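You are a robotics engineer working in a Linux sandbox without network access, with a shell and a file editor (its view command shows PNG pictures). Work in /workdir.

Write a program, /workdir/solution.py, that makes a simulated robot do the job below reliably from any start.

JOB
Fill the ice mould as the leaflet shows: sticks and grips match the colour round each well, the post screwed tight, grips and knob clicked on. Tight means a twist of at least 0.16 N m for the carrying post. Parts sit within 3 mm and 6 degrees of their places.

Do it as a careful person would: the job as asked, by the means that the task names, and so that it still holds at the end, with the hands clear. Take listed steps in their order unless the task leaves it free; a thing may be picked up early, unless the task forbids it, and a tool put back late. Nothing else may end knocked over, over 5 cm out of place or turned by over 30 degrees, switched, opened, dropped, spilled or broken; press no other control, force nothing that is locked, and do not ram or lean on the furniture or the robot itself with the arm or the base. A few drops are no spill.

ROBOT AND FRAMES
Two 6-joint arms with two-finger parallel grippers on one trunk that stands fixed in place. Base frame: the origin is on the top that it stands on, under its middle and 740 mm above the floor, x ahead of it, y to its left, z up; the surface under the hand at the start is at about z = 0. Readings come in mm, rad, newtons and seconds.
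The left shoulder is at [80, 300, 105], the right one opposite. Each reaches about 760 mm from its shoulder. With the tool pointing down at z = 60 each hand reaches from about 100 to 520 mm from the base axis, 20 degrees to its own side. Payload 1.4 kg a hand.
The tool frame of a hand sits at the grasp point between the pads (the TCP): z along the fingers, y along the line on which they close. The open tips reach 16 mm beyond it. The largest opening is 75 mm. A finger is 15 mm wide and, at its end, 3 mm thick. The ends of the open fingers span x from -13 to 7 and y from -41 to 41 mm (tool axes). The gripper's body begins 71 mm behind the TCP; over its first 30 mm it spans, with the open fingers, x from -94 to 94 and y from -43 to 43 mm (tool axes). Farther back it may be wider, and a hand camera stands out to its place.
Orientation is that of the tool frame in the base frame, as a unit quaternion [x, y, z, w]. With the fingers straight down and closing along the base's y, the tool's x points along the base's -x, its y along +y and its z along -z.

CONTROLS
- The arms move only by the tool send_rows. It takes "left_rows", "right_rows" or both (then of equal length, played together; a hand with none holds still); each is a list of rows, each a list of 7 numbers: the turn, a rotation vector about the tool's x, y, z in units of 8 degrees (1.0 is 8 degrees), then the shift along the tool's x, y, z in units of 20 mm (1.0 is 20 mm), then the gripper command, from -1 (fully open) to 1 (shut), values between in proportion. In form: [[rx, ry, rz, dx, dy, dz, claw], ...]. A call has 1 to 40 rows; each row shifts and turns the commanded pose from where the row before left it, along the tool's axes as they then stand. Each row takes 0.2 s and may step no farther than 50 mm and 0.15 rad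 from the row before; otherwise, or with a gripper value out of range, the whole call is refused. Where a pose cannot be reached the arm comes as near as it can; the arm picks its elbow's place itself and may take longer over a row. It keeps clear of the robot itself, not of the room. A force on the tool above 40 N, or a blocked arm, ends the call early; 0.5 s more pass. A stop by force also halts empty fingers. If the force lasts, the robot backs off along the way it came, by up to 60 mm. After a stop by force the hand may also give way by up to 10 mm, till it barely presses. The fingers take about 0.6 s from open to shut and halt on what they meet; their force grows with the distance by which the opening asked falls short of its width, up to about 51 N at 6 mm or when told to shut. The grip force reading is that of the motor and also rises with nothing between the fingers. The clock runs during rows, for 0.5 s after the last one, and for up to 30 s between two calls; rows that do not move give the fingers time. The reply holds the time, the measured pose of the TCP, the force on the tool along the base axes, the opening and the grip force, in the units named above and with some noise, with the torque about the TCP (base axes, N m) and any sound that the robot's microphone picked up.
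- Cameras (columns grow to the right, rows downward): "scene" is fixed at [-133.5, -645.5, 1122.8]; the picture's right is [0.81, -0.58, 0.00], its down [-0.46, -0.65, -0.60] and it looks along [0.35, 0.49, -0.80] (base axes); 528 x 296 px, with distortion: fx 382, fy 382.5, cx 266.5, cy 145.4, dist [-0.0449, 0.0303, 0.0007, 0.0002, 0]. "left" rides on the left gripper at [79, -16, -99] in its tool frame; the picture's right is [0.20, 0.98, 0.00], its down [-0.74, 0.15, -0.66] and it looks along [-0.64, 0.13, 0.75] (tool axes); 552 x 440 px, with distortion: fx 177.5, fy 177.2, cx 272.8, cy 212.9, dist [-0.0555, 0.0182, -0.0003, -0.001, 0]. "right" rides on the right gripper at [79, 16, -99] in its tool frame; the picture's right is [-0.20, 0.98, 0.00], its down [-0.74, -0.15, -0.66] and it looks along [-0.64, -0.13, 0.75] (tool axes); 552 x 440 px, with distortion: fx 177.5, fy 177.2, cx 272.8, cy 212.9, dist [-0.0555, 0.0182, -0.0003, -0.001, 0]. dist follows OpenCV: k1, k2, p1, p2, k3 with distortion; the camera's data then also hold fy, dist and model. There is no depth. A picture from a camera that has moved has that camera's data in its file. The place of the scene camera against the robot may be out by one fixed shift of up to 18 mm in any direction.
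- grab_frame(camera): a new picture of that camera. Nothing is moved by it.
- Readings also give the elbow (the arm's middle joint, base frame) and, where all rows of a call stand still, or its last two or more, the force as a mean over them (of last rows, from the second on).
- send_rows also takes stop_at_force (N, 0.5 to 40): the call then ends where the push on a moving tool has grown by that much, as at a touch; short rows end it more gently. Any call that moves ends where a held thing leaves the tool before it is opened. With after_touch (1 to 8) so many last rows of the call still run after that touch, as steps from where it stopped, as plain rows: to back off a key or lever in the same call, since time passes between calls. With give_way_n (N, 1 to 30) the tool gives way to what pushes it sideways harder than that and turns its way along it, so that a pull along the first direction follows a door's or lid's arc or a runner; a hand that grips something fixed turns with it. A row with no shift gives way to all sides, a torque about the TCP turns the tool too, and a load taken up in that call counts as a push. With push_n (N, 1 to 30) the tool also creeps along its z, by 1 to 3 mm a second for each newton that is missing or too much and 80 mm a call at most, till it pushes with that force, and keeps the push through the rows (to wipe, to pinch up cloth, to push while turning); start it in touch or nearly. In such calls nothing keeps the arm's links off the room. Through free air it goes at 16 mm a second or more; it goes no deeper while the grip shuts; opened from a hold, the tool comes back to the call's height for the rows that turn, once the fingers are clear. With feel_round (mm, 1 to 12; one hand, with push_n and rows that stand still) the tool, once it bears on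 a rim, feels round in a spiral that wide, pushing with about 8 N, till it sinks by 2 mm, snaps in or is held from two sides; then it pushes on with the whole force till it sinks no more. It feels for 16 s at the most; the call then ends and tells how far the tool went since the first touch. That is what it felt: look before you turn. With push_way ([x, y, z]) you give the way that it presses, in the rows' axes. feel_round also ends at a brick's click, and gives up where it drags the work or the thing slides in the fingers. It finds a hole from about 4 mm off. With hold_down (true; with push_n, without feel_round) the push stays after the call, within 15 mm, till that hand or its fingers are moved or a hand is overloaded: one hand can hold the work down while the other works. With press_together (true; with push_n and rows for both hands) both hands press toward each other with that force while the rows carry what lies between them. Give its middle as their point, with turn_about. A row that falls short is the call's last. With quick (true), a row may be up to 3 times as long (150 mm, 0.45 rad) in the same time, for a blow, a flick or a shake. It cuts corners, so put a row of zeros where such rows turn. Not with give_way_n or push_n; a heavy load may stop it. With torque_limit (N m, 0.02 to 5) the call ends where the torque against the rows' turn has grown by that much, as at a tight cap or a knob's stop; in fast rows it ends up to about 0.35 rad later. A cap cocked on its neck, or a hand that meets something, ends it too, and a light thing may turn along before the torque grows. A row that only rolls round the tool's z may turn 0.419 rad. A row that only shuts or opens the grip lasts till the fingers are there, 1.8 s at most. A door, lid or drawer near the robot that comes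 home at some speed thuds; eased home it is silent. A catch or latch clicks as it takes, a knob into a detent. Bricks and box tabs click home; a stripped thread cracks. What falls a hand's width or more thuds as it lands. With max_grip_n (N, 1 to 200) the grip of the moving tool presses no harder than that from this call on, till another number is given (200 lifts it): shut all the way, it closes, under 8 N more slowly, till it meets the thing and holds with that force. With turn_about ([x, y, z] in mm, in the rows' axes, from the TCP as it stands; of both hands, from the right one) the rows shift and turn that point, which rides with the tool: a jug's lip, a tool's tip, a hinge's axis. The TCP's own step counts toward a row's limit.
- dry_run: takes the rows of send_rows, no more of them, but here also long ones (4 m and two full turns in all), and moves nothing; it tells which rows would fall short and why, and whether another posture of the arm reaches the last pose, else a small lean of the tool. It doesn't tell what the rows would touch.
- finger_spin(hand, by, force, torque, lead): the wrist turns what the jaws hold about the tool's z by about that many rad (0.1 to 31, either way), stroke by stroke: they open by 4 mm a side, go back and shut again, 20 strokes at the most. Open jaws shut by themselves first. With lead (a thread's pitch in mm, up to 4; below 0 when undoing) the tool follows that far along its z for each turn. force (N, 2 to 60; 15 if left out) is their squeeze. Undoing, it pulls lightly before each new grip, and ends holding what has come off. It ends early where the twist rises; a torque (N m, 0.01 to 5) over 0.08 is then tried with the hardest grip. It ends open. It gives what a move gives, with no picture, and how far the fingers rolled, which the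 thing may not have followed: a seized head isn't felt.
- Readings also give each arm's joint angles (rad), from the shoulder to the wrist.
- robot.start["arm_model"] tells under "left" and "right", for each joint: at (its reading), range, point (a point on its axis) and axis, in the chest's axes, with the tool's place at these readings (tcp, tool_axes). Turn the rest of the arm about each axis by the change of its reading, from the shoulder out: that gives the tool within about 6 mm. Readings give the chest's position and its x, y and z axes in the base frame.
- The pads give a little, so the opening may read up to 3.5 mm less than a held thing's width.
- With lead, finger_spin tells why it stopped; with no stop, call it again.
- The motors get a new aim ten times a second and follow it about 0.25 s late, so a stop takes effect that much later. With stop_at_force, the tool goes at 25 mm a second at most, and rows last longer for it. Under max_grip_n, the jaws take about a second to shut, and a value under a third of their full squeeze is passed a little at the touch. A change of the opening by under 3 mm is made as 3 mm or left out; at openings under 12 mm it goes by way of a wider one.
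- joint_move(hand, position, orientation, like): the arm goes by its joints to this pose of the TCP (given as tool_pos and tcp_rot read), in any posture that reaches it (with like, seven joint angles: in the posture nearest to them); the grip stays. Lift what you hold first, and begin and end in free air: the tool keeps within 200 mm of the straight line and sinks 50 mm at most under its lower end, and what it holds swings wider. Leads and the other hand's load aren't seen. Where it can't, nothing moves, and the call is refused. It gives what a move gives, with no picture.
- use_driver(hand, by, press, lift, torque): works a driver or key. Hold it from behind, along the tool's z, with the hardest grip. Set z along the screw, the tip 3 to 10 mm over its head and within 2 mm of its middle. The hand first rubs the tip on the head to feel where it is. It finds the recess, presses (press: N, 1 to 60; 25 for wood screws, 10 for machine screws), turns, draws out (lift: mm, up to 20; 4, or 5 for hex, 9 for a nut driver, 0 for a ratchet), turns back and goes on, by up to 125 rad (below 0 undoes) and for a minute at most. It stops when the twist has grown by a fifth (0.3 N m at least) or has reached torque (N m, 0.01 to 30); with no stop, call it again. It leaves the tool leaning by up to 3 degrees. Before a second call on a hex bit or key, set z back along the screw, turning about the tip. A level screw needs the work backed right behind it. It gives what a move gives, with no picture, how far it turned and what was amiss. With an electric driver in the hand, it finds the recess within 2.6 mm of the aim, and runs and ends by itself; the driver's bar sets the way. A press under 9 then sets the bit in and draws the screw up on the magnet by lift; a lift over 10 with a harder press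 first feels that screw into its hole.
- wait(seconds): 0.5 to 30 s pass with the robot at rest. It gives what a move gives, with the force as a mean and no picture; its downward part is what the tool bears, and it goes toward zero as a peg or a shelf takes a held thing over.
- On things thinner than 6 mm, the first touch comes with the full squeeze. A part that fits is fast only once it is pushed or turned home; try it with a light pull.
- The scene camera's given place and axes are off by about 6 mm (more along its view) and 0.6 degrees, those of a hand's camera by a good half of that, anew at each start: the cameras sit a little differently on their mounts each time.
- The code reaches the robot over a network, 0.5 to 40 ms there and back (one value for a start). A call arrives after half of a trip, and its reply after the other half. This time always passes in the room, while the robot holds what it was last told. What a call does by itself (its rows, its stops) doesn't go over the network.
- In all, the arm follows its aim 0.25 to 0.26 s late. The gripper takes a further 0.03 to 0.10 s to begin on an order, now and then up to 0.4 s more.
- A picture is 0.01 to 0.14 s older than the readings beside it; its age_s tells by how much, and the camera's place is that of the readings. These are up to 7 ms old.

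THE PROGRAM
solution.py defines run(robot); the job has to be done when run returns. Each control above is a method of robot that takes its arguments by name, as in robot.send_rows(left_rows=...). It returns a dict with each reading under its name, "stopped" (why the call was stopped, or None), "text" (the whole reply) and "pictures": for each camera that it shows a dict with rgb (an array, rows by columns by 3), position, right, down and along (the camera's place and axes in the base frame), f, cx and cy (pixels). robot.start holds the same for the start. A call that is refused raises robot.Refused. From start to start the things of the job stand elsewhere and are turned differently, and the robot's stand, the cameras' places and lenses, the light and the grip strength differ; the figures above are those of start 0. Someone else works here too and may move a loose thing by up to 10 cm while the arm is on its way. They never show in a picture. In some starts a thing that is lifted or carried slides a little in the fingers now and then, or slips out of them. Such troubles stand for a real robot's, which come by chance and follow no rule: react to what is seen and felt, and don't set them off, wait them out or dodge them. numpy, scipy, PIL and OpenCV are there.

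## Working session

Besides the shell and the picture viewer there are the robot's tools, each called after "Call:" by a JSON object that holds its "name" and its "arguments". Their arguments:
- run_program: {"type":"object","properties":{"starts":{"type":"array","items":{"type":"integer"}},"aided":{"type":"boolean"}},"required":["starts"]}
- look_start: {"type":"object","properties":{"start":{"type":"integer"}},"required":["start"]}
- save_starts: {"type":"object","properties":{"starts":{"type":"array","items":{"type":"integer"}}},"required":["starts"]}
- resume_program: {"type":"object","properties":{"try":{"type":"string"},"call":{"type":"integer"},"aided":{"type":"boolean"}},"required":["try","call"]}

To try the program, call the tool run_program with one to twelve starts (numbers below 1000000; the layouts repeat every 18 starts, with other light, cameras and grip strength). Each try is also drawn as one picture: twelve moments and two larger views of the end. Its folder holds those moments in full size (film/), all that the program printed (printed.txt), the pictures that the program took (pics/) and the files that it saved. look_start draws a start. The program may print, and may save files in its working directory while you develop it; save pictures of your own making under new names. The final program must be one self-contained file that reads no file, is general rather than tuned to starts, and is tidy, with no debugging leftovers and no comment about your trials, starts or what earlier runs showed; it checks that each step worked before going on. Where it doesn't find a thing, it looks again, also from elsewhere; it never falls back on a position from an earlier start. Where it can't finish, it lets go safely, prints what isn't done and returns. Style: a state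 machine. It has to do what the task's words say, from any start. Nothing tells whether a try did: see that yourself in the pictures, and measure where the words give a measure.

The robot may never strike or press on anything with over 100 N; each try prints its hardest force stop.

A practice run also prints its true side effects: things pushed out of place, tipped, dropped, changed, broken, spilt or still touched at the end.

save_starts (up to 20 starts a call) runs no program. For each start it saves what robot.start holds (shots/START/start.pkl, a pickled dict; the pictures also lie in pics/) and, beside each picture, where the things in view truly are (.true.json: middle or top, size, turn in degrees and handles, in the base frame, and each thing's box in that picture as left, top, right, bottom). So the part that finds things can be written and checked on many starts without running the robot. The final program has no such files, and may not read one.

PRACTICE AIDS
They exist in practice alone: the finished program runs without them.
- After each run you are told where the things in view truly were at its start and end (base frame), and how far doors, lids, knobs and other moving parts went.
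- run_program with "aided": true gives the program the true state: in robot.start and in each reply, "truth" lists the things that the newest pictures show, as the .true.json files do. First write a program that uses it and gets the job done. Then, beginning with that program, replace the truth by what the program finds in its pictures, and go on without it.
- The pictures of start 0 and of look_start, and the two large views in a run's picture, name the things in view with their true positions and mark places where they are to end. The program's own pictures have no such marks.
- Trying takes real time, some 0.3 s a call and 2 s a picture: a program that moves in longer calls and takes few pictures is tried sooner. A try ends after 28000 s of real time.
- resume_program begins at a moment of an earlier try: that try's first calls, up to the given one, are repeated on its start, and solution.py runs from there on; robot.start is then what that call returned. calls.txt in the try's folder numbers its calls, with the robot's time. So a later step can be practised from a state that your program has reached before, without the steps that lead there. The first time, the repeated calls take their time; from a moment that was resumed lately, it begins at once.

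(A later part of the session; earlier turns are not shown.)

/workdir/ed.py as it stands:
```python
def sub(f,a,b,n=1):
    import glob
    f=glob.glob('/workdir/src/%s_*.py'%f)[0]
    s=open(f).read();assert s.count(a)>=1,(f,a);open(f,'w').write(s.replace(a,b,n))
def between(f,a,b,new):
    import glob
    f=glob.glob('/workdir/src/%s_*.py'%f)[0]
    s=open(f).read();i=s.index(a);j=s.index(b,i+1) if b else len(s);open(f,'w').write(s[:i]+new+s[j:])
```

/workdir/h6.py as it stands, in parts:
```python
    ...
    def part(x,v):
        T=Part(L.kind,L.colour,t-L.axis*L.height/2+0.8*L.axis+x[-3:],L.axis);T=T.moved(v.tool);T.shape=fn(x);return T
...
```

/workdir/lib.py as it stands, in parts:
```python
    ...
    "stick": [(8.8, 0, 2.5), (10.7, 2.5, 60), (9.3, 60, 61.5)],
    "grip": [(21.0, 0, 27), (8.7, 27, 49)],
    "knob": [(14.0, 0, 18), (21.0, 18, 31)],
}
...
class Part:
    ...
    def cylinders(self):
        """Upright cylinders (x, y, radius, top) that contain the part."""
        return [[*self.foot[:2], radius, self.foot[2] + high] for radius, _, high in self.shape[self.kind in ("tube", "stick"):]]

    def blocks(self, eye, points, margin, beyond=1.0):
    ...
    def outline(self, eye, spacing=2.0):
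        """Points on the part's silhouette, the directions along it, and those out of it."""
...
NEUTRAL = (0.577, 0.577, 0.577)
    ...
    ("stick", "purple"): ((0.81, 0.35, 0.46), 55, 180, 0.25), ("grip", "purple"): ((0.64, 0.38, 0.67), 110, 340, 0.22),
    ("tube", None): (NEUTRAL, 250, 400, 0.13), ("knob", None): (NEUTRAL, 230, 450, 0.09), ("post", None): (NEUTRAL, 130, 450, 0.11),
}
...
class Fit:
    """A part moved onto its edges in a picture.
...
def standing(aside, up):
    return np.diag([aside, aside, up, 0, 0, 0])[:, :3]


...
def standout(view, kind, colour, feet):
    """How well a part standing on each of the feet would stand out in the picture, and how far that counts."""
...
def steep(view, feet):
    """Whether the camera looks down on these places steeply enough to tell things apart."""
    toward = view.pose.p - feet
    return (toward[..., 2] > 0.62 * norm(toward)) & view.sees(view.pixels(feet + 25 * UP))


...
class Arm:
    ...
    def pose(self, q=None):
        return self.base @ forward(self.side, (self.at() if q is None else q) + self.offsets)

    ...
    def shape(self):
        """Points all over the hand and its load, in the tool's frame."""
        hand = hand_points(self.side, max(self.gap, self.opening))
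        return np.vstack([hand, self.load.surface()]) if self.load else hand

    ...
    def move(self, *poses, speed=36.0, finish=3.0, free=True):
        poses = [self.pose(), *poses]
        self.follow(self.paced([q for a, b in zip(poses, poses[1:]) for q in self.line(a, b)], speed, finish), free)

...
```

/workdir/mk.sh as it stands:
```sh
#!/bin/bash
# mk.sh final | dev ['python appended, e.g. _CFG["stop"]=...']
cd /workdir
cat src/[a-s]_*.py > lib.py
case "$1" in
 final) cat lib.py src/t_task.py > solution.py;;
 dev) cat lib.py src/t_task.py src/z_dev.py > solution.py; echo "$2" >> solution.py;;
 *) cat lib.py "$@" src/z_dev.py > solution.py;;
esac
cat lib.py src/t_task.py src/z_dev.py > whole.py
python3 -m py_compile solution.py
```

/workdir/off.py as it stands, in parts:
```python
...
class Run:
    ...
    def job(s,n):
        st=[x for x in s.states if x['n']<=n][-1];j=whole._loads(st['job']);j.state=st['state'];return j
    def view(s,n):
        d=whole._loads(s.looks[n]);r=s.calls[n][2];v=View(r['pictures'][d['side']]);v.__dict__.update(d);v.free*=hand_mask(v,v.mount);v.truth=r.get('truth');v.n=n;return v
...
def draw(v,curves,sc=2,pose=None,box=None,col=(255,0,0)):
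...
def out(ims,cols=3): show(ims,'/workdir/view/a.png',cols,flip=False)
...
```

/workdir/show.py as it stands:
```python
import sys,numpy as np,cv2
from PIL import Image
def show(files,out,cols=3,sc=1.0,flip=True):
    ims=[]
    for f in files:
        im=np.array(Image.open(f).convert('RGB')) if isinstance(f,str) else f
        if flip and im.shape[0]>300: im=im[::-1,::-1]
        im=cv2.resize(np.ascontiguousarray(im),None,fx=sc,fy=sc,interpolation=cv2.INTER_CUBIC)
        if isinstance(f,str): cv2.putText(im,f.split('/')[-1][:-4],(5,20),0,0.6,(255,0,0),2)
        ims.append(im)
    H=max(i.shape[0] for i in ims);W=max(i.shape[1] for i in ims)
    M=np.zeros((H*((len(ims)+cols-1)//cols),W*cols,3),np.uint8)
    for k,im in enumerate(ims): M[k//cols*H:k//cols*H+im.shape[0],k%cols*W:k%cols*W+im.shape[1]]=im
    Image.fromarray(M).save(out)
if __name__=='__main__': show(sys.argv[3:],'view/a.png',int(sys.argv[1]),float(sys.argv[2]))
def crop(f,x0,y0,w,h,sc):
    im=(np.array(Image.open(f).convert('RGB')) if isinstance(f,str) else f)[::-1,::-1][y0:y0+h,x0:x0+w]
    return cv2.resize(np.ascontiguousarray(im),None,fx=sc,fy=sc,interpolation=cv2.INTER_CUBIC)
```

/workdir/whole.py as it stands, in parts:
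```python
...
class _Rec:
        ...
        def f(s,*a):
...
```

View /workdir/view/a.png

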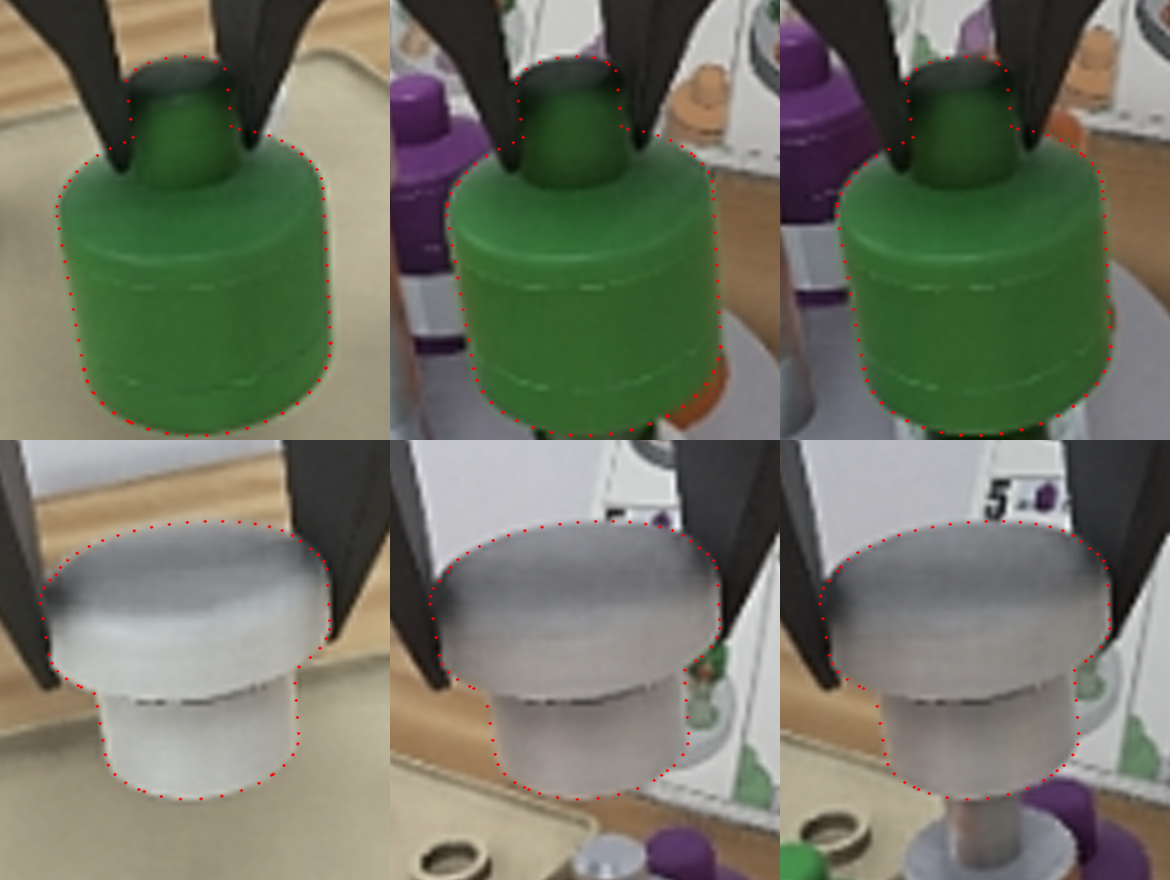

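```bash
cd /workdir && cat > e_1.py <<'EOF'
from ed import *
sub('c','''    "grip": [(21.0, 0, 27), (8.7, 27, 49)],
    "knob": [(14.0, 0, 18), (21.0, 18, 31)],''','''    "grip": [(20.7, 0, 29), (19.3, 29, 30.5), (8.0, 30.5, 48), (6.9, 48, 49)],
    "knob": [(14.2, 0, 1), (15.2, 1, 18.5), (19.4, 18.5, 20), (21.0, 20, 28.5), (18.4, 28.5, 31)],''')
sub('c','''        return [[*self.foot[:2], radius, self.foot[2] + high] for radius, _, high in self.shape[self.kind in ("tube", "stick"):]]''',
'''        return [[*self.foot[:2], radius, self.foot[2] + high] for radius, _, high in self.shape
                if not any(wider > radius and higher > high for wider, _, higher in self.shape)]''')
sub('c','(NEUTRAL, 230, 450, 0.09)','(NEUTRAL, 170, 450, 0.09)')
EOF
python3 e_1.py; ./mk.sh dev; sed -n '222,232p' runs/019_start13/log.txt | cut -c1-150; grep -n "tube \[" runs/019_start1/log.txt | tail -8; cat > v5.py <<'EOF'
from off import *
ims=[]
R=Run('019_start1');ns=[n for n in R.looks if 20<n<36];print(ns)
for n in ns[:6]:
    v=R.view(n);P=Part('tube',None,[182,132.8,4]);f=Fit(v,P,standing(4,1.5),[],-1,(7,5,3,2));print(n,steep(v,P.foot),f.shown,f.agreed,f.part.foot,standout(v,'tube',None,P.foot[None]));ims.append(draw(v,[P.outline(v.pose.p,4)[0]],.9))
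R=Run('019_start8');v=R.view(246);j=R.job(244);P=j.move.part;ims.append(draw(v,[P.outline(v.pose.p,4)[0]],.9))
R=Run('019_start13');n=[x['n'] for x in R.states if x['state']=='RECOVER'][0];v=R.view(n);j=R.job(n-1);ims.append(draw(v,[p.outline(v.pose.p,4)[0] for p in j.table.loose if p.kind=='tube'],.9))
out(ims,3)
EOF
OMP_NUM_THREADS=1 python3 v5.py
```

```text
      fit[check] tube shown 0.61 agreed 0.88 moved [ 0.44 -0.15 -0.5 ]
      TRUE mould tube [ 0.82  0.07 -0.98] z 10.0 tilt 0
#203 t=354 PICK left tube at [217.96 129.29   1.54] -> Site(kind='tube', well=3) merit 17 lean 26
      fit[pick] tube shown 1.00 agreed 0.08 moved [-1.49  8.49 -0.57]
PICK: the tube isn't where it was
#205 t=357 RECOVER 
      #206 follow* err [ 0.73 -0.4  -1.18] rot 5 F [-4.4  2.3 -5.3] T [-0.02 -0.11  0.1 ] gap 47.7
#206 t=359 SURVEY 
      purple stick [413.27 206.     3.25]
      purple stick [352.82 206.36   3.89]
      green stick [412.1  280.86   4.35]
30:      tube [182.4  207.45   6.28]
31:      tube [182.74 133.15   5.9 ]
53:      tube [243.27 283.55   4.37]
54:      tube [242.55 207.79   5.01]
55:      tube [182.71 283.16   5.1 ]
56:      tube [242.56 132.81   4.83]
57:      tube [182.4  207.45   6.28]
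58:      tube [182.74 133.15   5.9 ]
[22, 24, 26, 28, 30, 33, 35]
22 False 0.3235294117647059 0.5227272727272727 [183.48 132.33   3.99] (array([-0.28]), array([0.]))
24 True 0.5 0.9090909090909091 [182.46 133.13   5.68] (array([0.52]), array([0.4]))
26 False 0.0 0.0 [182.  132.8   4. ] (array([0.]), array([0.]))
28 False 0.0 0.0 [182.  132.8   4. ] (array([0.]), array([0.]))
30 False 0.0 0.0 [182.  132.8   4. ] (array([0.]), array([0.]))
33 True 1.0 0.8296296296296296 [182.72 133.17   5.98] (array([0.49]), array([1.]))
```

View /workdir/view/a.png

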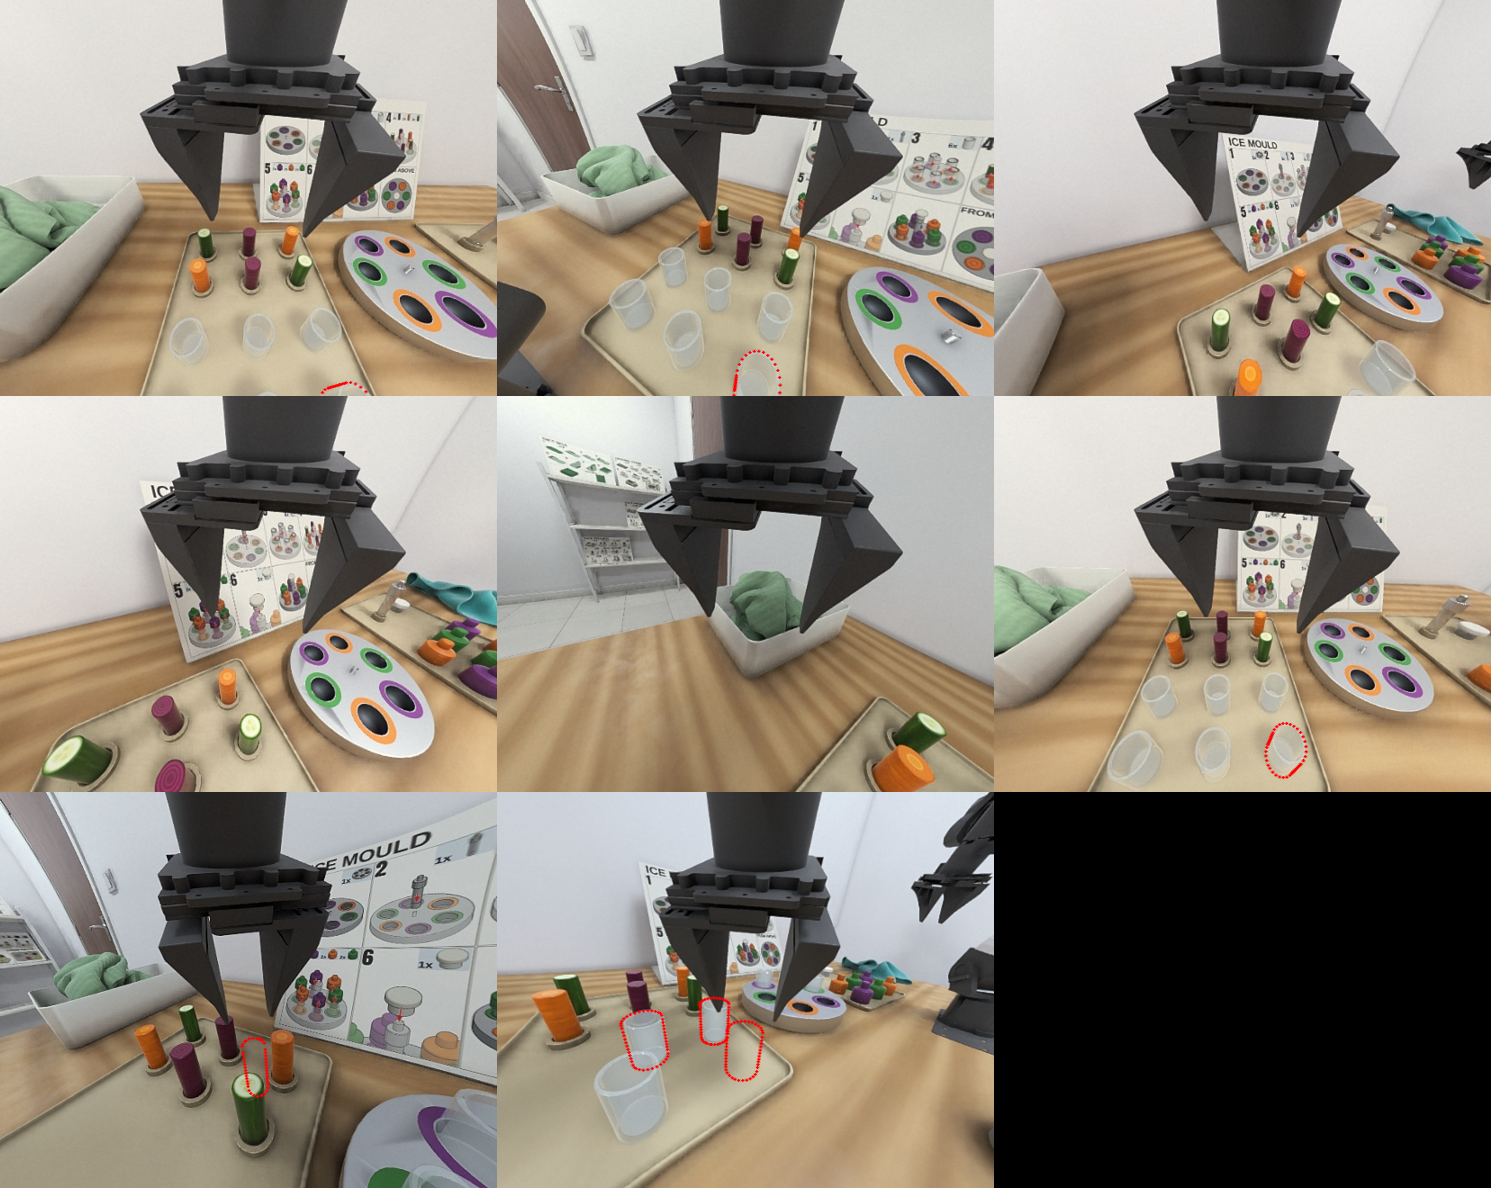

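```bash
cd /workdir && wc -l src/* && cat mk.sh && cat src/a_geom.py src/b_vision.py
```

```text
  147 src/a_geom.py
  171 src/b_vision.py
  268 src/c_parts.py
   70 src/d_hand.py
  242 src/e_arm.py
  186 src/f_plan.py
  161 src/g_table.py
  433 src/t_task.py
  112 src/z_dev.py
 1790 total
#!/bin/bash
# mk.sh final | dev ['python appended, e.g. _CFG["stop"]=...']
cd /workdir
cat src/[a-s]_*.py > lib.py
case "$1" in
 final) cat lib.py src/t_task.py > solution.py;;
 dev) cat lib.py src/t_task.py src/z_dev.py > solution.py; echo "$2" >> solution.py;;
 *) cat lib.py "$@" src/z_dev.py > solution.py;;
esac
cat lib.py src/t_task.py src/z_dev.py > whole.py
python3 -m py_compile solution.py
"""Fills the ice mould in the leaflet's order: post, tubes, sticks, grips, knob."""
import re
from collections import Counter, namedtuple
from enum import Enum, auto
from functools import lru_cache

import cv2
import numpy as np
from scipy.optimize import least_squares
from scipy.sparse.csgraph import dijkstra
from scipy.spatial.transform import Rotation

# ---------------------------------------------------------------- geometry (mm, rad)

UP = np.array([0.0, 0.0, 1.0])
FINGERS_DOWN = np.diag([-1.0, 1.0, -1.0])
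SIDE = {"left": 1, "right": -1}
OTHER = {"left": "right", "right": "left"}

UPPER_ARM, FOREARM, FOREARM_RISE, WRIST_DROP = 264.0, np.hypot(245, 60), np.arctan2(60, 245), 74.0
WRIST_TO_TCP = np.array([44.0, 0.0, 166.3])
JOINT_MIN = np.array([-2.583, -1.536, 0.33, -1.536, 0.035, -2.059])
JOINT_MAX = np.array([3.019, 2.059, 3.054, 1.536, 3.107, 2.059])


def rot_x(a):
    c, s = np.cos(a), np.sin(a)
    return np.array([[1, 0, 0], [0, c, -s], [0, s, c]])


def rot_y(a):
    c, s = np.cos(a), np.sin(a)
    return np.array([[c, 0, s], [0, 1, 0], [-s, 0, c]])


def rot_z(a):
    c, s = np.cos(a), np.sin(a)
    return np.array([[c, -s, 0], [s, c, 0], [0, 0, 1]])


def rot(vector):
    return cv2.Rodrigues(np.asarray(vector, float))[0]


def rotvec(matrix):
    return Rotation.from_matrix(matrix).as_rotvec()


def norm(v):
    return np.linalg.norm(v, axis=-1)


def unit(v):
    return v / (norm(v)[..., None] + 1e-12)


def wrap(angle, period=2 * np.pi):
    return (angle + period / 2) % period - period / 2


def level(angle):
    """Horizontal unit vector(s) with this heading."""
    return np.stack([np.cos(angle), np.sin(angle), np.zeros_like(angle)], -1)


def attitude(heading, lean):
    """Tool orientation: jaws level, fingers leaning from straight down toward the heading."""
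    return rot_z(heading) @ rot_y(-lean) @ FINGERS_DOWN


class Pose:
    def __init__(self, p, R):
        self.p, self.R = np.array(p, float), R

    def __matmul__(self, other):
        return Pose(self.p + self.R @ other.p, self.R @ other.R)

    def __call__(self, points):
        return np.asarray(points, float) @ self.R.T + self.p

    def inverse(self):
        return Pose(-self.R.T @ self.p, self.R.T)

    def shifted(self, by):
        return Pose(self.p + by, self.R)

    def turned(self, vector, about):
        R = rot(vector)
        return Pose(about + R @ (self.p - about), R @ self.R)

    def toward(self, other, share):
        return Pose(self.p + share * (other.p - self.p), rot(share * rotvec(other.R @ self.R.T)) @ self.R)


def chain(side, q):
    """The tool's pose, and a point on and the direction of each joint's axis."""
    s = SIDE[side]
    base = np.array([60.0, 300.0 * s, 105.0])
    R0 = rot_z(-s * q[0])
    shoulder = base + 20 * R0[:, 0]
    R = R0 @ rot_y(q[1])
    elbow = shoulder + UPPER_ARM * R[:, 2]
    R = R @ rot_y(q[2] - np.pi / 2)
    pitch = elbow + R @ [245.0, 0.0, 60.0]
    R3 = R @ rot_y(q[3] - np.pi / 2)
    wrist = pitch - WRIST_DROP * R3[:, 2]
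    R4 = R3 @ rot_x(s * (q[4] - np.pi / 2))
    R = R4 @ rot_z(s * q[5]) @ FINGERS_DOWN
    points = np.array([base, shoulder, elbow, pitch, wrist, wrist])
    axes = np.array([-s * UP, R0[:, 1], R0[:, 1], R0[:, 1], s * R3[:, 0], s * R4[:, 2]])
    return Pose(wrist + R @ WRIST_TO_TCP, R), points, axes


def forward(side, q):
    return chain(side, q)[0]


def jacobian(side, q, point):
    _, points, axes = chain(side, q)
    return np.vstack([np.cross(axes, point - points).T, axes.T])


def inverse(side, pose):
    """Joint angles (elbow up) for a tool pose, or None beyond the arm's length."""
    s = SIDE[side]
    wrist = pose.p - pose.R @ WRIST_TO_TCP - [60.0, 300.0 * s, 105.0]
    swing = np.arctan2(wrist[1], wrist[0])
    M = rot_z(-swing) @ pose.R @ FINGERS_DOWN
    pitch = np.arctan2(M[0, 2], M[2, 2])
    x = np.hypot(wrist[0], wrist[1]) - 20 + WRIST_DROP * np.sin(pitch)
    z = wrist[2] + WRIST_DROP * np.cos(pitch)
    span = np.hypot(x, z)
    if not 30 < span < UPPER_ARM + FOREARM:
        return None
    upper = np.arctan2(z, x) + np.arccos((UPPER_ARM ** 2 + span ** 2 - FOREARM ** 2) / (2 * UPPER_ARM * span))
    fore = FOREARM_RISE - np.arctan2(z - UPPER_ARM * np.sin(upper), x - UPPER_ARM * np.cos(upper))
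    return np.array([-s * swing, np.pi / 2 - upper, fore + upper, pitch - fore + np.pi / 2,
                     np.pi / 2 - s * np.arcsin(M[1, 2]), s * np.arctan2(M[1, 0], M[1, 1])])


def joint_room(q):
    return -1.0 if q is None else min((q - JOINT_MIN).min(), (JOINT_MAX - q).min())


class Trouble(Exception):
    """A step can't go on as planned."""


# ---------------------------------------------------------------- pictures

BLOCK_RADIUS, BLOCK_TOP, WELL_CIRCLE, RING_RADIUS, TRAY_TOP = 100.0, 30.0, 63.7, 25.1, 4.0


class View:
    """A picture, its lens, and the best known pose of its camera."""

    def __init__(self, picture):
        rgb = picture["rgb"].astype(np.float32)
        cast = rgb[385:435, 235:285].mean((0, 1)) * [0.975, 1.0, 1.01]   # the gripper's grey body
        self.rgb = (rgb * cast.mean() / cast).astype(np.float32)
        self.focal = np.array([picture["f"], picture.get("fy", picture["f"])])
        self.centre = np.array([picture["cx"], picture["cy"]])
        self.dist = np.array(picture.get("dist", np.zeros(5)), float)
        u, _, v = np.linalg.svd(np.array([picture["right"], picture["down"], picture["along"]], float).T)
        self.pose = Pose(picture["position"], u @ v)
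        self.free = np.ones(self.rgb.shape[:2], np.float32)
        self.free[:4] = self.free[-4:] = self.free[:, :4] = self.free[:, -4:] = 0

    def pixels(self, points, pose=None):
        pose = pose or self.pose
        local = (np.asarray(points, float) - pose.p) @ pose.R
        depth = np.maximum(local[..., 2], 1e-3)
        x, y = np.clip(local[..., 0] / depth, -9, 9), np.clip(local[..., 1] / depth, -9, 9)
        k1, k2, p1, p2, k3 = self.dist
        r2 = np.minimum(x * x + y * y, 5.0)
        gain = 1 + r2 * (k1 + r2 * (k2 + r2 * k3))
        return np.stack([x * gain + 2 * p1 * x * y + p2 * (r2 + 2 * x * x),
                         y * gain + p1 * (r2 + 2 * y * y) + 2 * p2 * x * y], -1) * self.focal + self.centre

    def sample(self, image, pixels):
        flat = pixels.reshape(-1, 2).astype(np.float32)
        count = len(flat)
        flat = np.vstack([flat, np.zeros((1024 - count % 1024, 2), np.float32)]).reshape(-1, 1024, 2)
        values = cv2.remap(image, flat, None, cv2.INTER_LINEAR, borderMode=cv2.BORDER_REPLICATE)
        return values.reshape(-1, *image.shape[2:])[:count].reshape(pixels.shape[:-1] + image.shape[2:])

    def sees(self, pixels):
        return self.sample(self.free, pixels) > 0.99

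    def shows(self, points, pixels, solids, margin):
        """Which points are neither behind the hand nor behind one of the solids."""
        shown = self.sees(pixels)
        for solid in solids:
            shown &= ~solid.blocks(self.pose.p, points, margin)
        return shown

    def across(self, points, tangents, outward, pose=None):
        """Pixels of points on a curve, and the curve's outward normals in the picture."""
        at = self.pixels(points, pose)
        along = self.pixels(points + 0.1 * tangents, pose) - at
        normals = unit(np.stack([along[..., 1], -along[..., 0]], -1))
        sign = ((self.pixels(points + 0.1 * outward, pose) - at) * normals).sum(-1)
        return at, normals * np.where(sign < 0, -1.0, 1.0)[..., None]

    def profiles(self, image, at, normals, reach):
        """Offsets along the normals, and the image's step (inside less outside) at each of them."""
        offsets = np.arange(-reach - 1, reach + 1.01, 0.25)
        values = self.sample(image, at[:, None] + offsets[:, None] * normals[:, None])
        return offsets[4:-4], values[:, :-8] - values[:, 8:]

    def saturation(self):
        return 1 - (self.rgb.min(2) + 12) / (self.rgb.max(2) + 12)


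def peaks(offsets, strength, preference=1.0):
    """Place (finer than a pixel) and height of the best peak in each row."""
    best = (strength * preference).argmax(1)
    rows = np.arange(len(best))
    for _ in range(4):
        near = np.clip(best[:, None] + [0, -1, 1], 0, len(offsets) - 1)
        best = near[rows, strength[rows[:, None], near].argmax(1)]
    height = strength[rows, best]
    window = np.pad(strength, ((0, 0), (5, 5)))[rows[:, None], best[:, None] + np.arange(11)]
    weight = np.maximum(window - 0.6 * height[:, None], 0)
    place = offsets[best] + 0.25 * (weight @ np.arange(-5, 6)) / (weight.sum(1) + 1e-9)
    return place, np.where((best > 0) & (best < len(offsets) - 1), height, 0.0)


def robust_step(slopes, errors, weights, prior_root, prior_errors, scale):
    """One outlier-proof least-squares step with a Gaussian prior; also gives the information matrix."""
    step = np.zeros(slopes.shape[1])
    for _ in range(6):
        w = weights / (1 + ((errors - slopes @ step) / scale) ** 2) ** 2
        information = slopes.T @ (slopes * w[:, None]) + prior_root.T @ prior_root
        step = np.linalg.solve(information, slopes.T @ (w * errors) + prior_root.T @ prior_root @ prior_errors)
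    return step, information


class Block:
    def __init__(self, x, y, turn):
        self.centre, self.turn = np.array([x, y, BLOCK_TOP]), turn

    @staticmethod
    def at(frame):
        return Block(*frame.p[:2], np.arctan2(frame.R[1, 0], frame.R[0, 0]))

    def well(self, k):
        return self.centre + WELL_CIRCLE * level(self.turn + np.asarray(k) * np.pi / 3)

    def frame(self):
        return Pose(self.centre, rot_z(self.turn))


def search_block(view, pose):
    """How well six coloured rings stand out at their best place in the picture, and that place."""
    cell, origin = 2.0, np.array([60.0, -380.0])
    x, y = np.meshgrid(origin[0] + cell * np.arange(260), origin[1] + cell * np.arange(360), indexing="ij")
    at = view.pixels(np.stack([x, y, np.full_like(x, BLOCK_TOP)], -1), pose)
    seen = view.sees(at)
    coloured = np.clip((view.sample(view.saturation(), at) - 0.22) / 0.13, 0, 1)
    radius = cell * np.hypot(*np.mgrid[-18:19, -18:19])

    def share(image, inner, outer):
        kernel = ((radius > inner) & (radius < outer)).astype(np.float32)
        return cv2.filter2D(image.astype(np.float32), -1, kernel / kernel.sum())

    ring = share(coloured * seen, 18.5, 25) - share(np.where(seen, coloured, 1), 27, 34)
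    ring = cv2.blur(cv2.dilate(np.maximum(ring, 0), np.ones((3, 3))), (3, 3))
    padded, best = np.pad(ring, 40), (-1.0, None)
    for turn in np.radians(np.arange(0, 60, 2.0)):
        shifts = np.round(Block(0, 0, turn).well(np.arange(6))[:, :2] / cell).astype(int) + 40
        score = sum(padded[i:i + 260, j:j + 360] for i, j in shifts) / 6
        if score.max() > best[0]:
            best = (score.max(), Block(*(origin + cell * np.array(np.unravel_index(score.argmax(), score.shape))), turn))
    return best


def fit_rings(view, block, solids=(), shift=6.0, tilt=0.02, reaches=(7, 4, 2.5, 2)):
    """The block's frame as the picture shows it, from the rings' outer edges; None if they don't fit."""
    outward = np.tile(level(np.arange(60) * np.pi / 30), (6, 1))
    points = np.repeat(block.well(np.arange(6)), 60, 0) + RING_RADIUS * outward
    tangents = np.cross(UP, outward)
    chroma = view.rgb.max(2) - view.rgb.min(2)
    prior = np.diag([1 / shift, 1 / shift, 1 / shift, 1 / tilt, 1 / tilt, 1 / max(tilt, shift / 150), 1 / 0.15])
    total, pose = np.zeros(7), view.pose
    for reach in reaches:
        at, normals = view.across(points, tangents, outward, pose)
        open_ = view.shows(points, at, solids, 2.0)
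        if open_.sum() < 30:
            return None
        at, normals, used = at[open_], normals[open_], points[open_]
        errors, height = peaks(*view.profiles(chroma, at, normals, reach))
        errors -= total[6]
        found = height > 10
        moves = [pose.shifted(0.01 * e) for e in np.eye(3)] + [pose.turned(1e-4 * e, block.centre) for e in np.eye(3)]
        slopes = np.stack([((view.pixels(used, moved) - at) * normals).sum(1) / size
                           for moved, size in zip(moves, [0.01] * 3 + [1e-4] * 3)] + [np.ones(len(at))], 1)
        step, _ = robust_step(slopes, errors, found / 0.3 ** 2, prior, -total, max(reach / 2.5, 0.7))
        total += step
        pose = view.pose.turned(total[3:6], block.centre).shifted(total[:3])
    agree = found & (abs(errors - slopes @ step) < 0.6)
    if agree.sum() < 30 or agree.mean() < 0.55:
        return None
    return view.pose @ pose.inverse() @ block.frame()


def find_block(view, solids, turn):
    """The block's frame, wherever it is in the picture and though the camera's tilt is badly known; or None.

    Of the six like frames it is that nearest to the given turn; the solids stand in it."""
    across, given = np.cross(UP, unit(view.pose.R[:, 2] * [1, 1, 0])), view.pose
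    poses = [given.turned(tilt * across, given.p).shifted(-160 * tilt * UP) for tilt in (0, 0.05, -0.05, 0.1, -0.1)]
    (_, block), view.pose = max(((search_block(view, pose), pose) for pose in poses), key=lambda found: found[0][0])
    block.turn = turn + wrap(block.turn - turn, np.pi / 3)
    frame = fit_rings(view, block, [part.moved(block.frame()) for part in solids], 15, 0.06, (10, 7, 4, 2.5, 2, 2))
    frame, view.pose = frame and given @ view.pose.inverse() @ frame, given
    return frame
```

```bash
cd /workdir && cat src/c_parts.py
```

```text
# ---------------------------------------------------------------- parts

# Each shape is a stack of cylinders (radius, from, to), measured from its foot.
SHAPES = {
    "post": [(9.7, 0, 79), (13.6, 79, 100), (5.0, 100, 114)],
    "tube": [(14.3, 0, 2.5), (17.0, 2.5, 50)],
    "stick": [(8.8, 0, 2.5), (10.7, 2.5, 60), (9.3, 60, 61.5)],
    "grip": [(20.7, 0, 29), (19.3, 29, 30.5), (8.0, 30.5, 48), (6.9, 48, 49)],
    "knob": [(14.2, 0, 1), (15.2, 1, 18.5), (19.4, 18.5, 20), (21.0, 20, 28.5), (18.4, 28.5, 31)],
}
TOP_EDGES = {"post": ("plain", 13.3, 100), "tube": ("ridge", 15.25, 50), "stick": ("plain", 9.3, 61.5)}
COLLAR = {"post": 18, "stick": 12}
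WEIGHTS = {"post": 1.5}
COLOURS = ("purple", "orange", "green")

# grasp: height of the pads above the part's foot; opening: of the jaws, to go round it.
# Then heights of its foot above the block: where it meets what it goes on, where it has surely gone on,
# where the hand takes it to, and at home.
Handling = namedtuple("Handling", "grasp opening entry inside release seat")
HANDLING = {
    "post": Handling(88, 44, 14, 9.5, 0, 0),
    "tube": Handling(36, 48, 0, -8, -20, -19),
    "stick": Handling(53, 36, 31, 25, -9, -15),
    "grip": Handling(45, 32, 43, 25.5, 17, 20),
    "knob": Handling(22, 56, 114, 108.5, 98, 100),
}
HIDDEN = {"tube": 21, "stick": 48}   # so much of a seated part is out of sight
HOVER = 40.0


class Part:
    def __init__(self, kind, colour, foot, axis=UP):
        self.kind, self.colour, self.foot, self.axis = kind, colour, np.array(foot, float), unit(np.array(axis, float))
        self.shape = SHAPES[kind]
        self.height, self.radius = self.shape[-1][2], max(step[0] for step in self.shape)

    def __str__(self):
        return " ".join(filter(None, [self.colour, self.kind]))

    def moved(self, pose):
        return Part(self.kind, self.colour, pose(self.foot), pose.R @ self.axis)

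    def gripped_width(self):
        return 2 * next(radius for radius, _, high in self.shape if high >= HANDLING[self.kind].grasp)

    def surface(self):
        return np.vstack([self.circle(radius, height, 0, 8)[0] for radius, low, high in self.shape
                          for height in np.linspace(low, high, int((high - low) / 20) + 2)])

    def cylinders(self):
        """Upright cylinders (x, y, radius, top) that contain the part."""
        return [[*self.foot[:2], radius, self.foot[2] + high] for radius, _, high in self.shape
                if not any(wider > radius and higher > high for wider, _, higher in self.shape)]

    def blocks(self, eye, points, margin, beyond=1.0):
        """Whether the line of sight to each point (or so many times as far) passes through the part."""
        start, rays = eye - self.foot, points - eye
        z, dz = start @ self.axis, rays @ self.axis
        dz = np.where(abs(dz) < 1e-6, 1e-6, dz)
        start, rays = start - z * self.axis, rays - dz[:, None] * self.axis
        a, b = (rays * rays).sum(1) + 1e-9, rays @ start
        hit = np.zeros(len(points), bool)
        for radius, low, high in self.shape:
            root = b * b - a * (start @ start - (radius + margin) ** 2)
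            half = np.sqrt(np.maximum(root, 0))
            t0, t1 = (low - margin - z) / dz, (high + margin - z) / dz
            enter = np.maximum(np.maximum((-b - half) / a, np.minimum(t0, t1)), 0)
            leave = np.minimum(np.minimum((half - b) / a, np.maximum(t0, t1)), beyond)
            hit |= (root > 0) & (enter < leave)
        return hit

    def outline(self, eye, spacing=2.0):
        """Points on the part's silhouette, the directions along it, and those out of it."""
        toward = eye - self.foot
        toward = toward - (toward @ self.axis) * self.axis
        pieces = []
        for radius, low, high in self.shape:
            pieces += [self.circle(radius, low, -1, spacing), self.circle(radius, high, 1, spacing)]
            if norm(toward) > 1.05 * radius:
                heights = np.arange(low + spacing, high - spacing / 2, spacing)[:, None]
                for graze in np.arccos(radius / norm(toward)) * np.array([1, -1]):
                    radial = rot(graze * self.axis) @ unit(toward)
                    pieces.append(np.broadcast_arrays(self.foot + heights * self.axis + radius * radial, self.axis, radial))
        edge = np.concatenate(pieces, 1)
        return edge[:, ~self.blocks(eye, edge[0] + 0.05 * edge[2], 0.0, beyond=9.0)]

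    def circle(self, radius, height, facing, spacing):
        u = unit(np.cross(self.axis, [0.8, 0.5, 0.3]))
        angles = np.arange(0, 2 * np.pi, spacing / radius)[:, None]
        radial = np.cos(angles) * u + np.sin(angles) * np.cross(self.axis, u)
        return np.array([self.foot + height * self.axis + radius * radial, np.cross(self.axis, radial), radial + facing * self.axis])

    def edges(self, eye, sunk):
        """The edges to be looked for, each with the way in which it shows; the lowest so many mm are out of sight."""
        outline = self.outline(eye)
        heights = (outline[0] - self.foot) @ self.axis
        if self.kind not in TOP_EDGES:
            return [("colour", outline[:, heights > sunk])]
        style, radius, height = TOP_EDGES[self.kind]
        top = self.circle(radius, height, 0, 1.5)
        return [("plain" if self.kind == "post" else "colour", outline[:, (heights > sunk) & (abs(heights - height) > 0.1)]),
                (style, top[:, ~self.blocks(eye, top[0] + 0.1 * self.axis, 0.0)])]


# The colour of each part: direction in RGB, range of brightness, and the angle at which a colour is no longer like it.
NEUTRAL = (0.577, 0.577, 0.577)
LOOKS = {
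    ("stick", "green"): ((0.56, 0.76, 0.33), 50, 170, 0.22), ("grip", "green"): ((0.44, 0.80, 0.41), 110, 300, 0.22),
    ("stick", "orange"): ((0.89, 0.44, 0.13), 140, 290, 0.25), ("grip", "orange"): ((0.85, 0.48, 0.20), 180, 350, 0.18),
    ("stick", "purple"): ((0.81, 0.35, 0.46), 55, 180, 0.25), ("grip", "purple"): ((0.64, 0.38, 0.67), 110, 340, 0.22),
    ("tube", None): (NEUTRAL, 250, 400, 0.13), ("knob", None): (NEUTRAL, 170, 450, 0.09), ("post", None): (NEUTRAL, 130, 450, 0.11),
}


def likeness(rgb, kind, colour):
    """From 0 to 1, how much each pixel has the part's hue."""
    direction, low, _, limit = LOOKS[kind, colour]
    brightness = norm(rgb) + 1e-3
    angle = np.arccos(np.minimum(rgb @ unit(np.array(direction)) / brightness, 1))
    return (np.clip(1 - angle / limit, 0, 0.8) / 0.8 * (brightness > 0.6 * low)).astype(np.float32)


def edge_strength(view, part, style, at, normals, reach):
    """How much each place along the normals looks like the part's edge; 1 is just enough."""
    offsets, change = view.profiles(view.rgb, at, normals, reach)
    if style == "plain":
        return offsets, norm(change) / 10
    if style == "ridge":
        blue = cv2.GaussianBlur(np.ascontiguousarray(view.rgb[..., 2]), (0, 0), 0.7)
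        inner, middle, outer = (view.sample(blue, at[:, None] + (offsets[:, None] + d) * normals[:, None]) for d in (-3, 0, 3))
        return offsets, np.sqrt(np.maximum(middle - inner, 0) * np.maximum(middle - outer, 0)) / 4
    direction, low, high, _ = LOOKS[part.kind, part.colour]
    direction = unit(np.array(direction, np.float32))
    unlike = norm(view.rgb - np.clip(view.rgb @ direction, low, high)[..., None] * direction)
    toward = np.maximum(-view.profiles(unlike, at, normals, reach)[1], 0)
    return offsets, toward / 4 if part.kind == "tube" else np.sqrt(toward * norm(change)) / 12


class Fit:
    """A part moved onto its edges in a picture.

    The columns of spread are the likely moves: shifts of the part's middle and turns about it.
    shown is the share of its edges that is in view, agreed the share of those that fits."""

    def __init__(self, view, part, spread, others=(), sunk=-1.0, reaches=(5, 3, 2)):
        self.part, self.shown, self.agreed, self.covariance = part, 0.0, 0.0, spread @ spread.T
        middle, total = part.foot + part.axis * part.height / 2, np.zeros(spread.shape[1] + 1)

        def motion(x):
            move = spread @ x[:-1]
            return Pose(np.zeros(3), np.eye(3)).turned(move[3:], middle).shifted(move[:3])

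        for reach in reaches:
            now, rows, count = motion(total), [], 0
            for style, (points, tangents, outward) in part.moved(now).edges(view.pose.p, sunk):
                at, normals = view.across(points, tangents, outward)
                shown = view.shows(points, at, others, 2.0)
                count += len(shown)
                if not shown.any():
                    continue
                points, at, normals = now.inverse()(points[shown]), at[shown], normals[shown]
                offsets, strength = edge_strength(view, part, style, at, normals, reach)
                errors, height = peaks(offsets, strength, np.exp(-(offsets / reach) ** 2 / 2))
                slopes = [((view.pixels(motion(total + 1e-3 * e)(points)) - at) * normals).sum(1) / 1e-3
                          for e in np.eye(len(total))[:-1]]
                swell = 0.0 if style == "ridge" else 0.25
                rows += list(np.column_stack([errors - swell * total[-1], height > 1, *slopes, np.full(len(at), swell)]))
            if len(rows) < 15:
                return
            rows = np.array(rows)
            errors, found, slopes = rows[:, 0], rows[:, 1], rows[:, 2:]
            step, information = robust_step(slopes, errors, found / 0.8 ** 2, np.eye(len(total)), -total, max(reach / 2, 1.0))
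            total += step
        self.part, self.shown = part.moved(motion(total)), len(rows) / count
        self.agreed = np.mean(found * (abs(errors - slopes @ step) < 0.9))
        self.covariance = spread @ np.linalg.inv(information)[:-1, :-1] @ spread.T


def standing(aside, up):
    return np.diag([aside, aside, up, 0, 0, 0])[:, :3]


def fit_load(view, tool, load):
    """The held part (tool frame) as the picture shows it, also after it has slid in the fingers; or None."""
    def fit(shift, pitch, reaches):
        spread = np.kron(np.eye(2), tool.R) * [shift, 0.4, shift, 0.007, pitch, 0.007]
        return Fit(view, load.moved(tool), spread, reaches=reaches)

    best = fit(1.5, 0.008, (5, 3, 2))
    if best.agreed < 0.7:
        slid = fit(6.0, 0.12, (16, 12, 8, 5, 3, 2))
        best = slid if slid.agreed > best.agreed + 0.1 else best
    return best.part.moved(tool.inverse()) if best.agreed > 0.3 else None


def ring_colours(view, frame, solids):
    """For each well, how much of its ring in the picture has each of the colours."""
    hues = np.array([LOOKS["grip", colour][0] for colour in COLOURS])
    hues, votes = unit(hues - hues.mean(1, keepdims=True)), np.zeros((6, 3))
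    for k in range(6):
        points = frame(WELL_CIRCLE * level(k * np.pi / 3) + 21.5 * level(np.arange(24) * np.pi / 12))
        at = view.pixels(points)
        rgb = view.sample(view.rgb, at)[view.shows(points, at, solids, 2.0)]
        votes[k] = (unit(rgb - rgb.mean(1, keepdims=True)) @ hues.T > 0.8).sum(0) / len(points)
    return votes


def standout(view, kind, colour, feet):
    """How well a part standing on each of the feet would stand out in the picture, and how far that counts."""
    radius, low, high = {"post": (13.6, 100, 100), "stick": (10.7, 14, 56), "knob": (21, 27, 31)}.get(kind, max(SHAPES[kind]))
    u = unit((view.pose.p - feet) * [1, 1, 0])[:, None]
    v = np.cross(UP, u)
    heights = np.linspace(low, high, 4)

    def mean(image, places):
        a, b, z = np.array(places).T[:, :, None]
        at = view.pixels(feet[:, None] + a * u + b * v + z * UP)
        seen = view.sees(at)
        return (view.sample(image, at) * seen).sum(1) / (seen.sum(1) + 1e-6), seen.mean(1)

    r, out, like = 0.65 * radius, radius + 5, likeness(view.rgb, kind, colour)
    inside, seen = mean(like, [(0, b, z) for b in (-r, r) for z in heights] + [(r, 0, low), (-r, 0, high), (0, 0, high)])
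    around = [(0, b, z) for b in (-out, out) for z in heights] + [(-out, 0, high), (-0.7 * out, 0.7 * out, high), (-0.7 * out, -0.7 * out, high)]
    outside, _ = mean(like, around + [(out, 0, -2)] * 2)
    score = inside - outside
    if kind == "post":
        shade = np.log(view.rgb.mean(2) + 10)
        shaft, beside = ([(0, b, z) for b in (-w, w) for z in (20, 35, 50, 65)] for w in (6, 16))
        score = 0.6 * score + np.clip(mean(shade, beside)[0] - mean(shade, shaft)[0], -0.3, 0.3)
    return score, (seen > 0.3) * seen ** 2


def steep(view, feet):
    """Whether the camera looks down on these places steeply enough to tell things apart."""
    toward = view.pose.p - feet
    return (toward[..., 2] > 0.62 * norm(toward)) & view.sees(view.pixels(feet + 25 * UP))


def search_parts(views, kind, colour, count, known, block):
    """Up to so many parts of one kind that stand on the table, apart from the known ones."""
    x, y = np.meshgrid(np.arange(70, 600, 3.0), np.arange(-640, 560, 3.0), indexing="ij")
    feet = np.stack([x, y, np.full_like(x, TRAY_TOP)], -1).reshape(-1, 3)
    feet = feet[norm((feet - block.centre)[:, :2]) > BLOCK_RADIUS + 5]
    total, weight = np.zeros(len(feet)), np.zeros(len(feet))
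    for view in views:
        near = np.flatnonzero(steep(view, feet))
        score, counts = standout(view, kind, colour, feet[near])
        total[near] += score * counts
        weight[near] += counts
    score, found = total / (weight + 0.6), []
    for part in known:
        score[norm((feet - part.foot)[:, :2]) < part.radius + 8] = 0
    for _ in range(count + 14):
        best = score.argmax()
        if len(found) == count or score[best] < 0.12:
            break
        fits = [Fit(view, Part(kind, colour, feet[best]), standing(4, 1.5), [*known, *found], COLLAR.get(kind, -1), (7, 5, 3, 2))
                for view in views if steep(view, feet[best])]
        weights = np.array([fit.shown ** 3 / norm(fit.covariance.diagonal()) ** 0.25 for fit in fits]) + 1e-9
        agreed = weights @ [fit.agreed for fit in fits] / weights.sum() if fits else 0.0
        good = agreed > (0.55 if colour else 0.66) and max(fit.shown for fit in fits) > 0.6
        score[norm(feet - feet[best]) < (32 if good else 14)] = 0
        if good:
            weights *= [fit.agreed ** 4 for fit in fits]
            found.append(Part(kind, colour, weights @ [fit.part.foot for fit in fits] / weights.sum()))
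    return found
```

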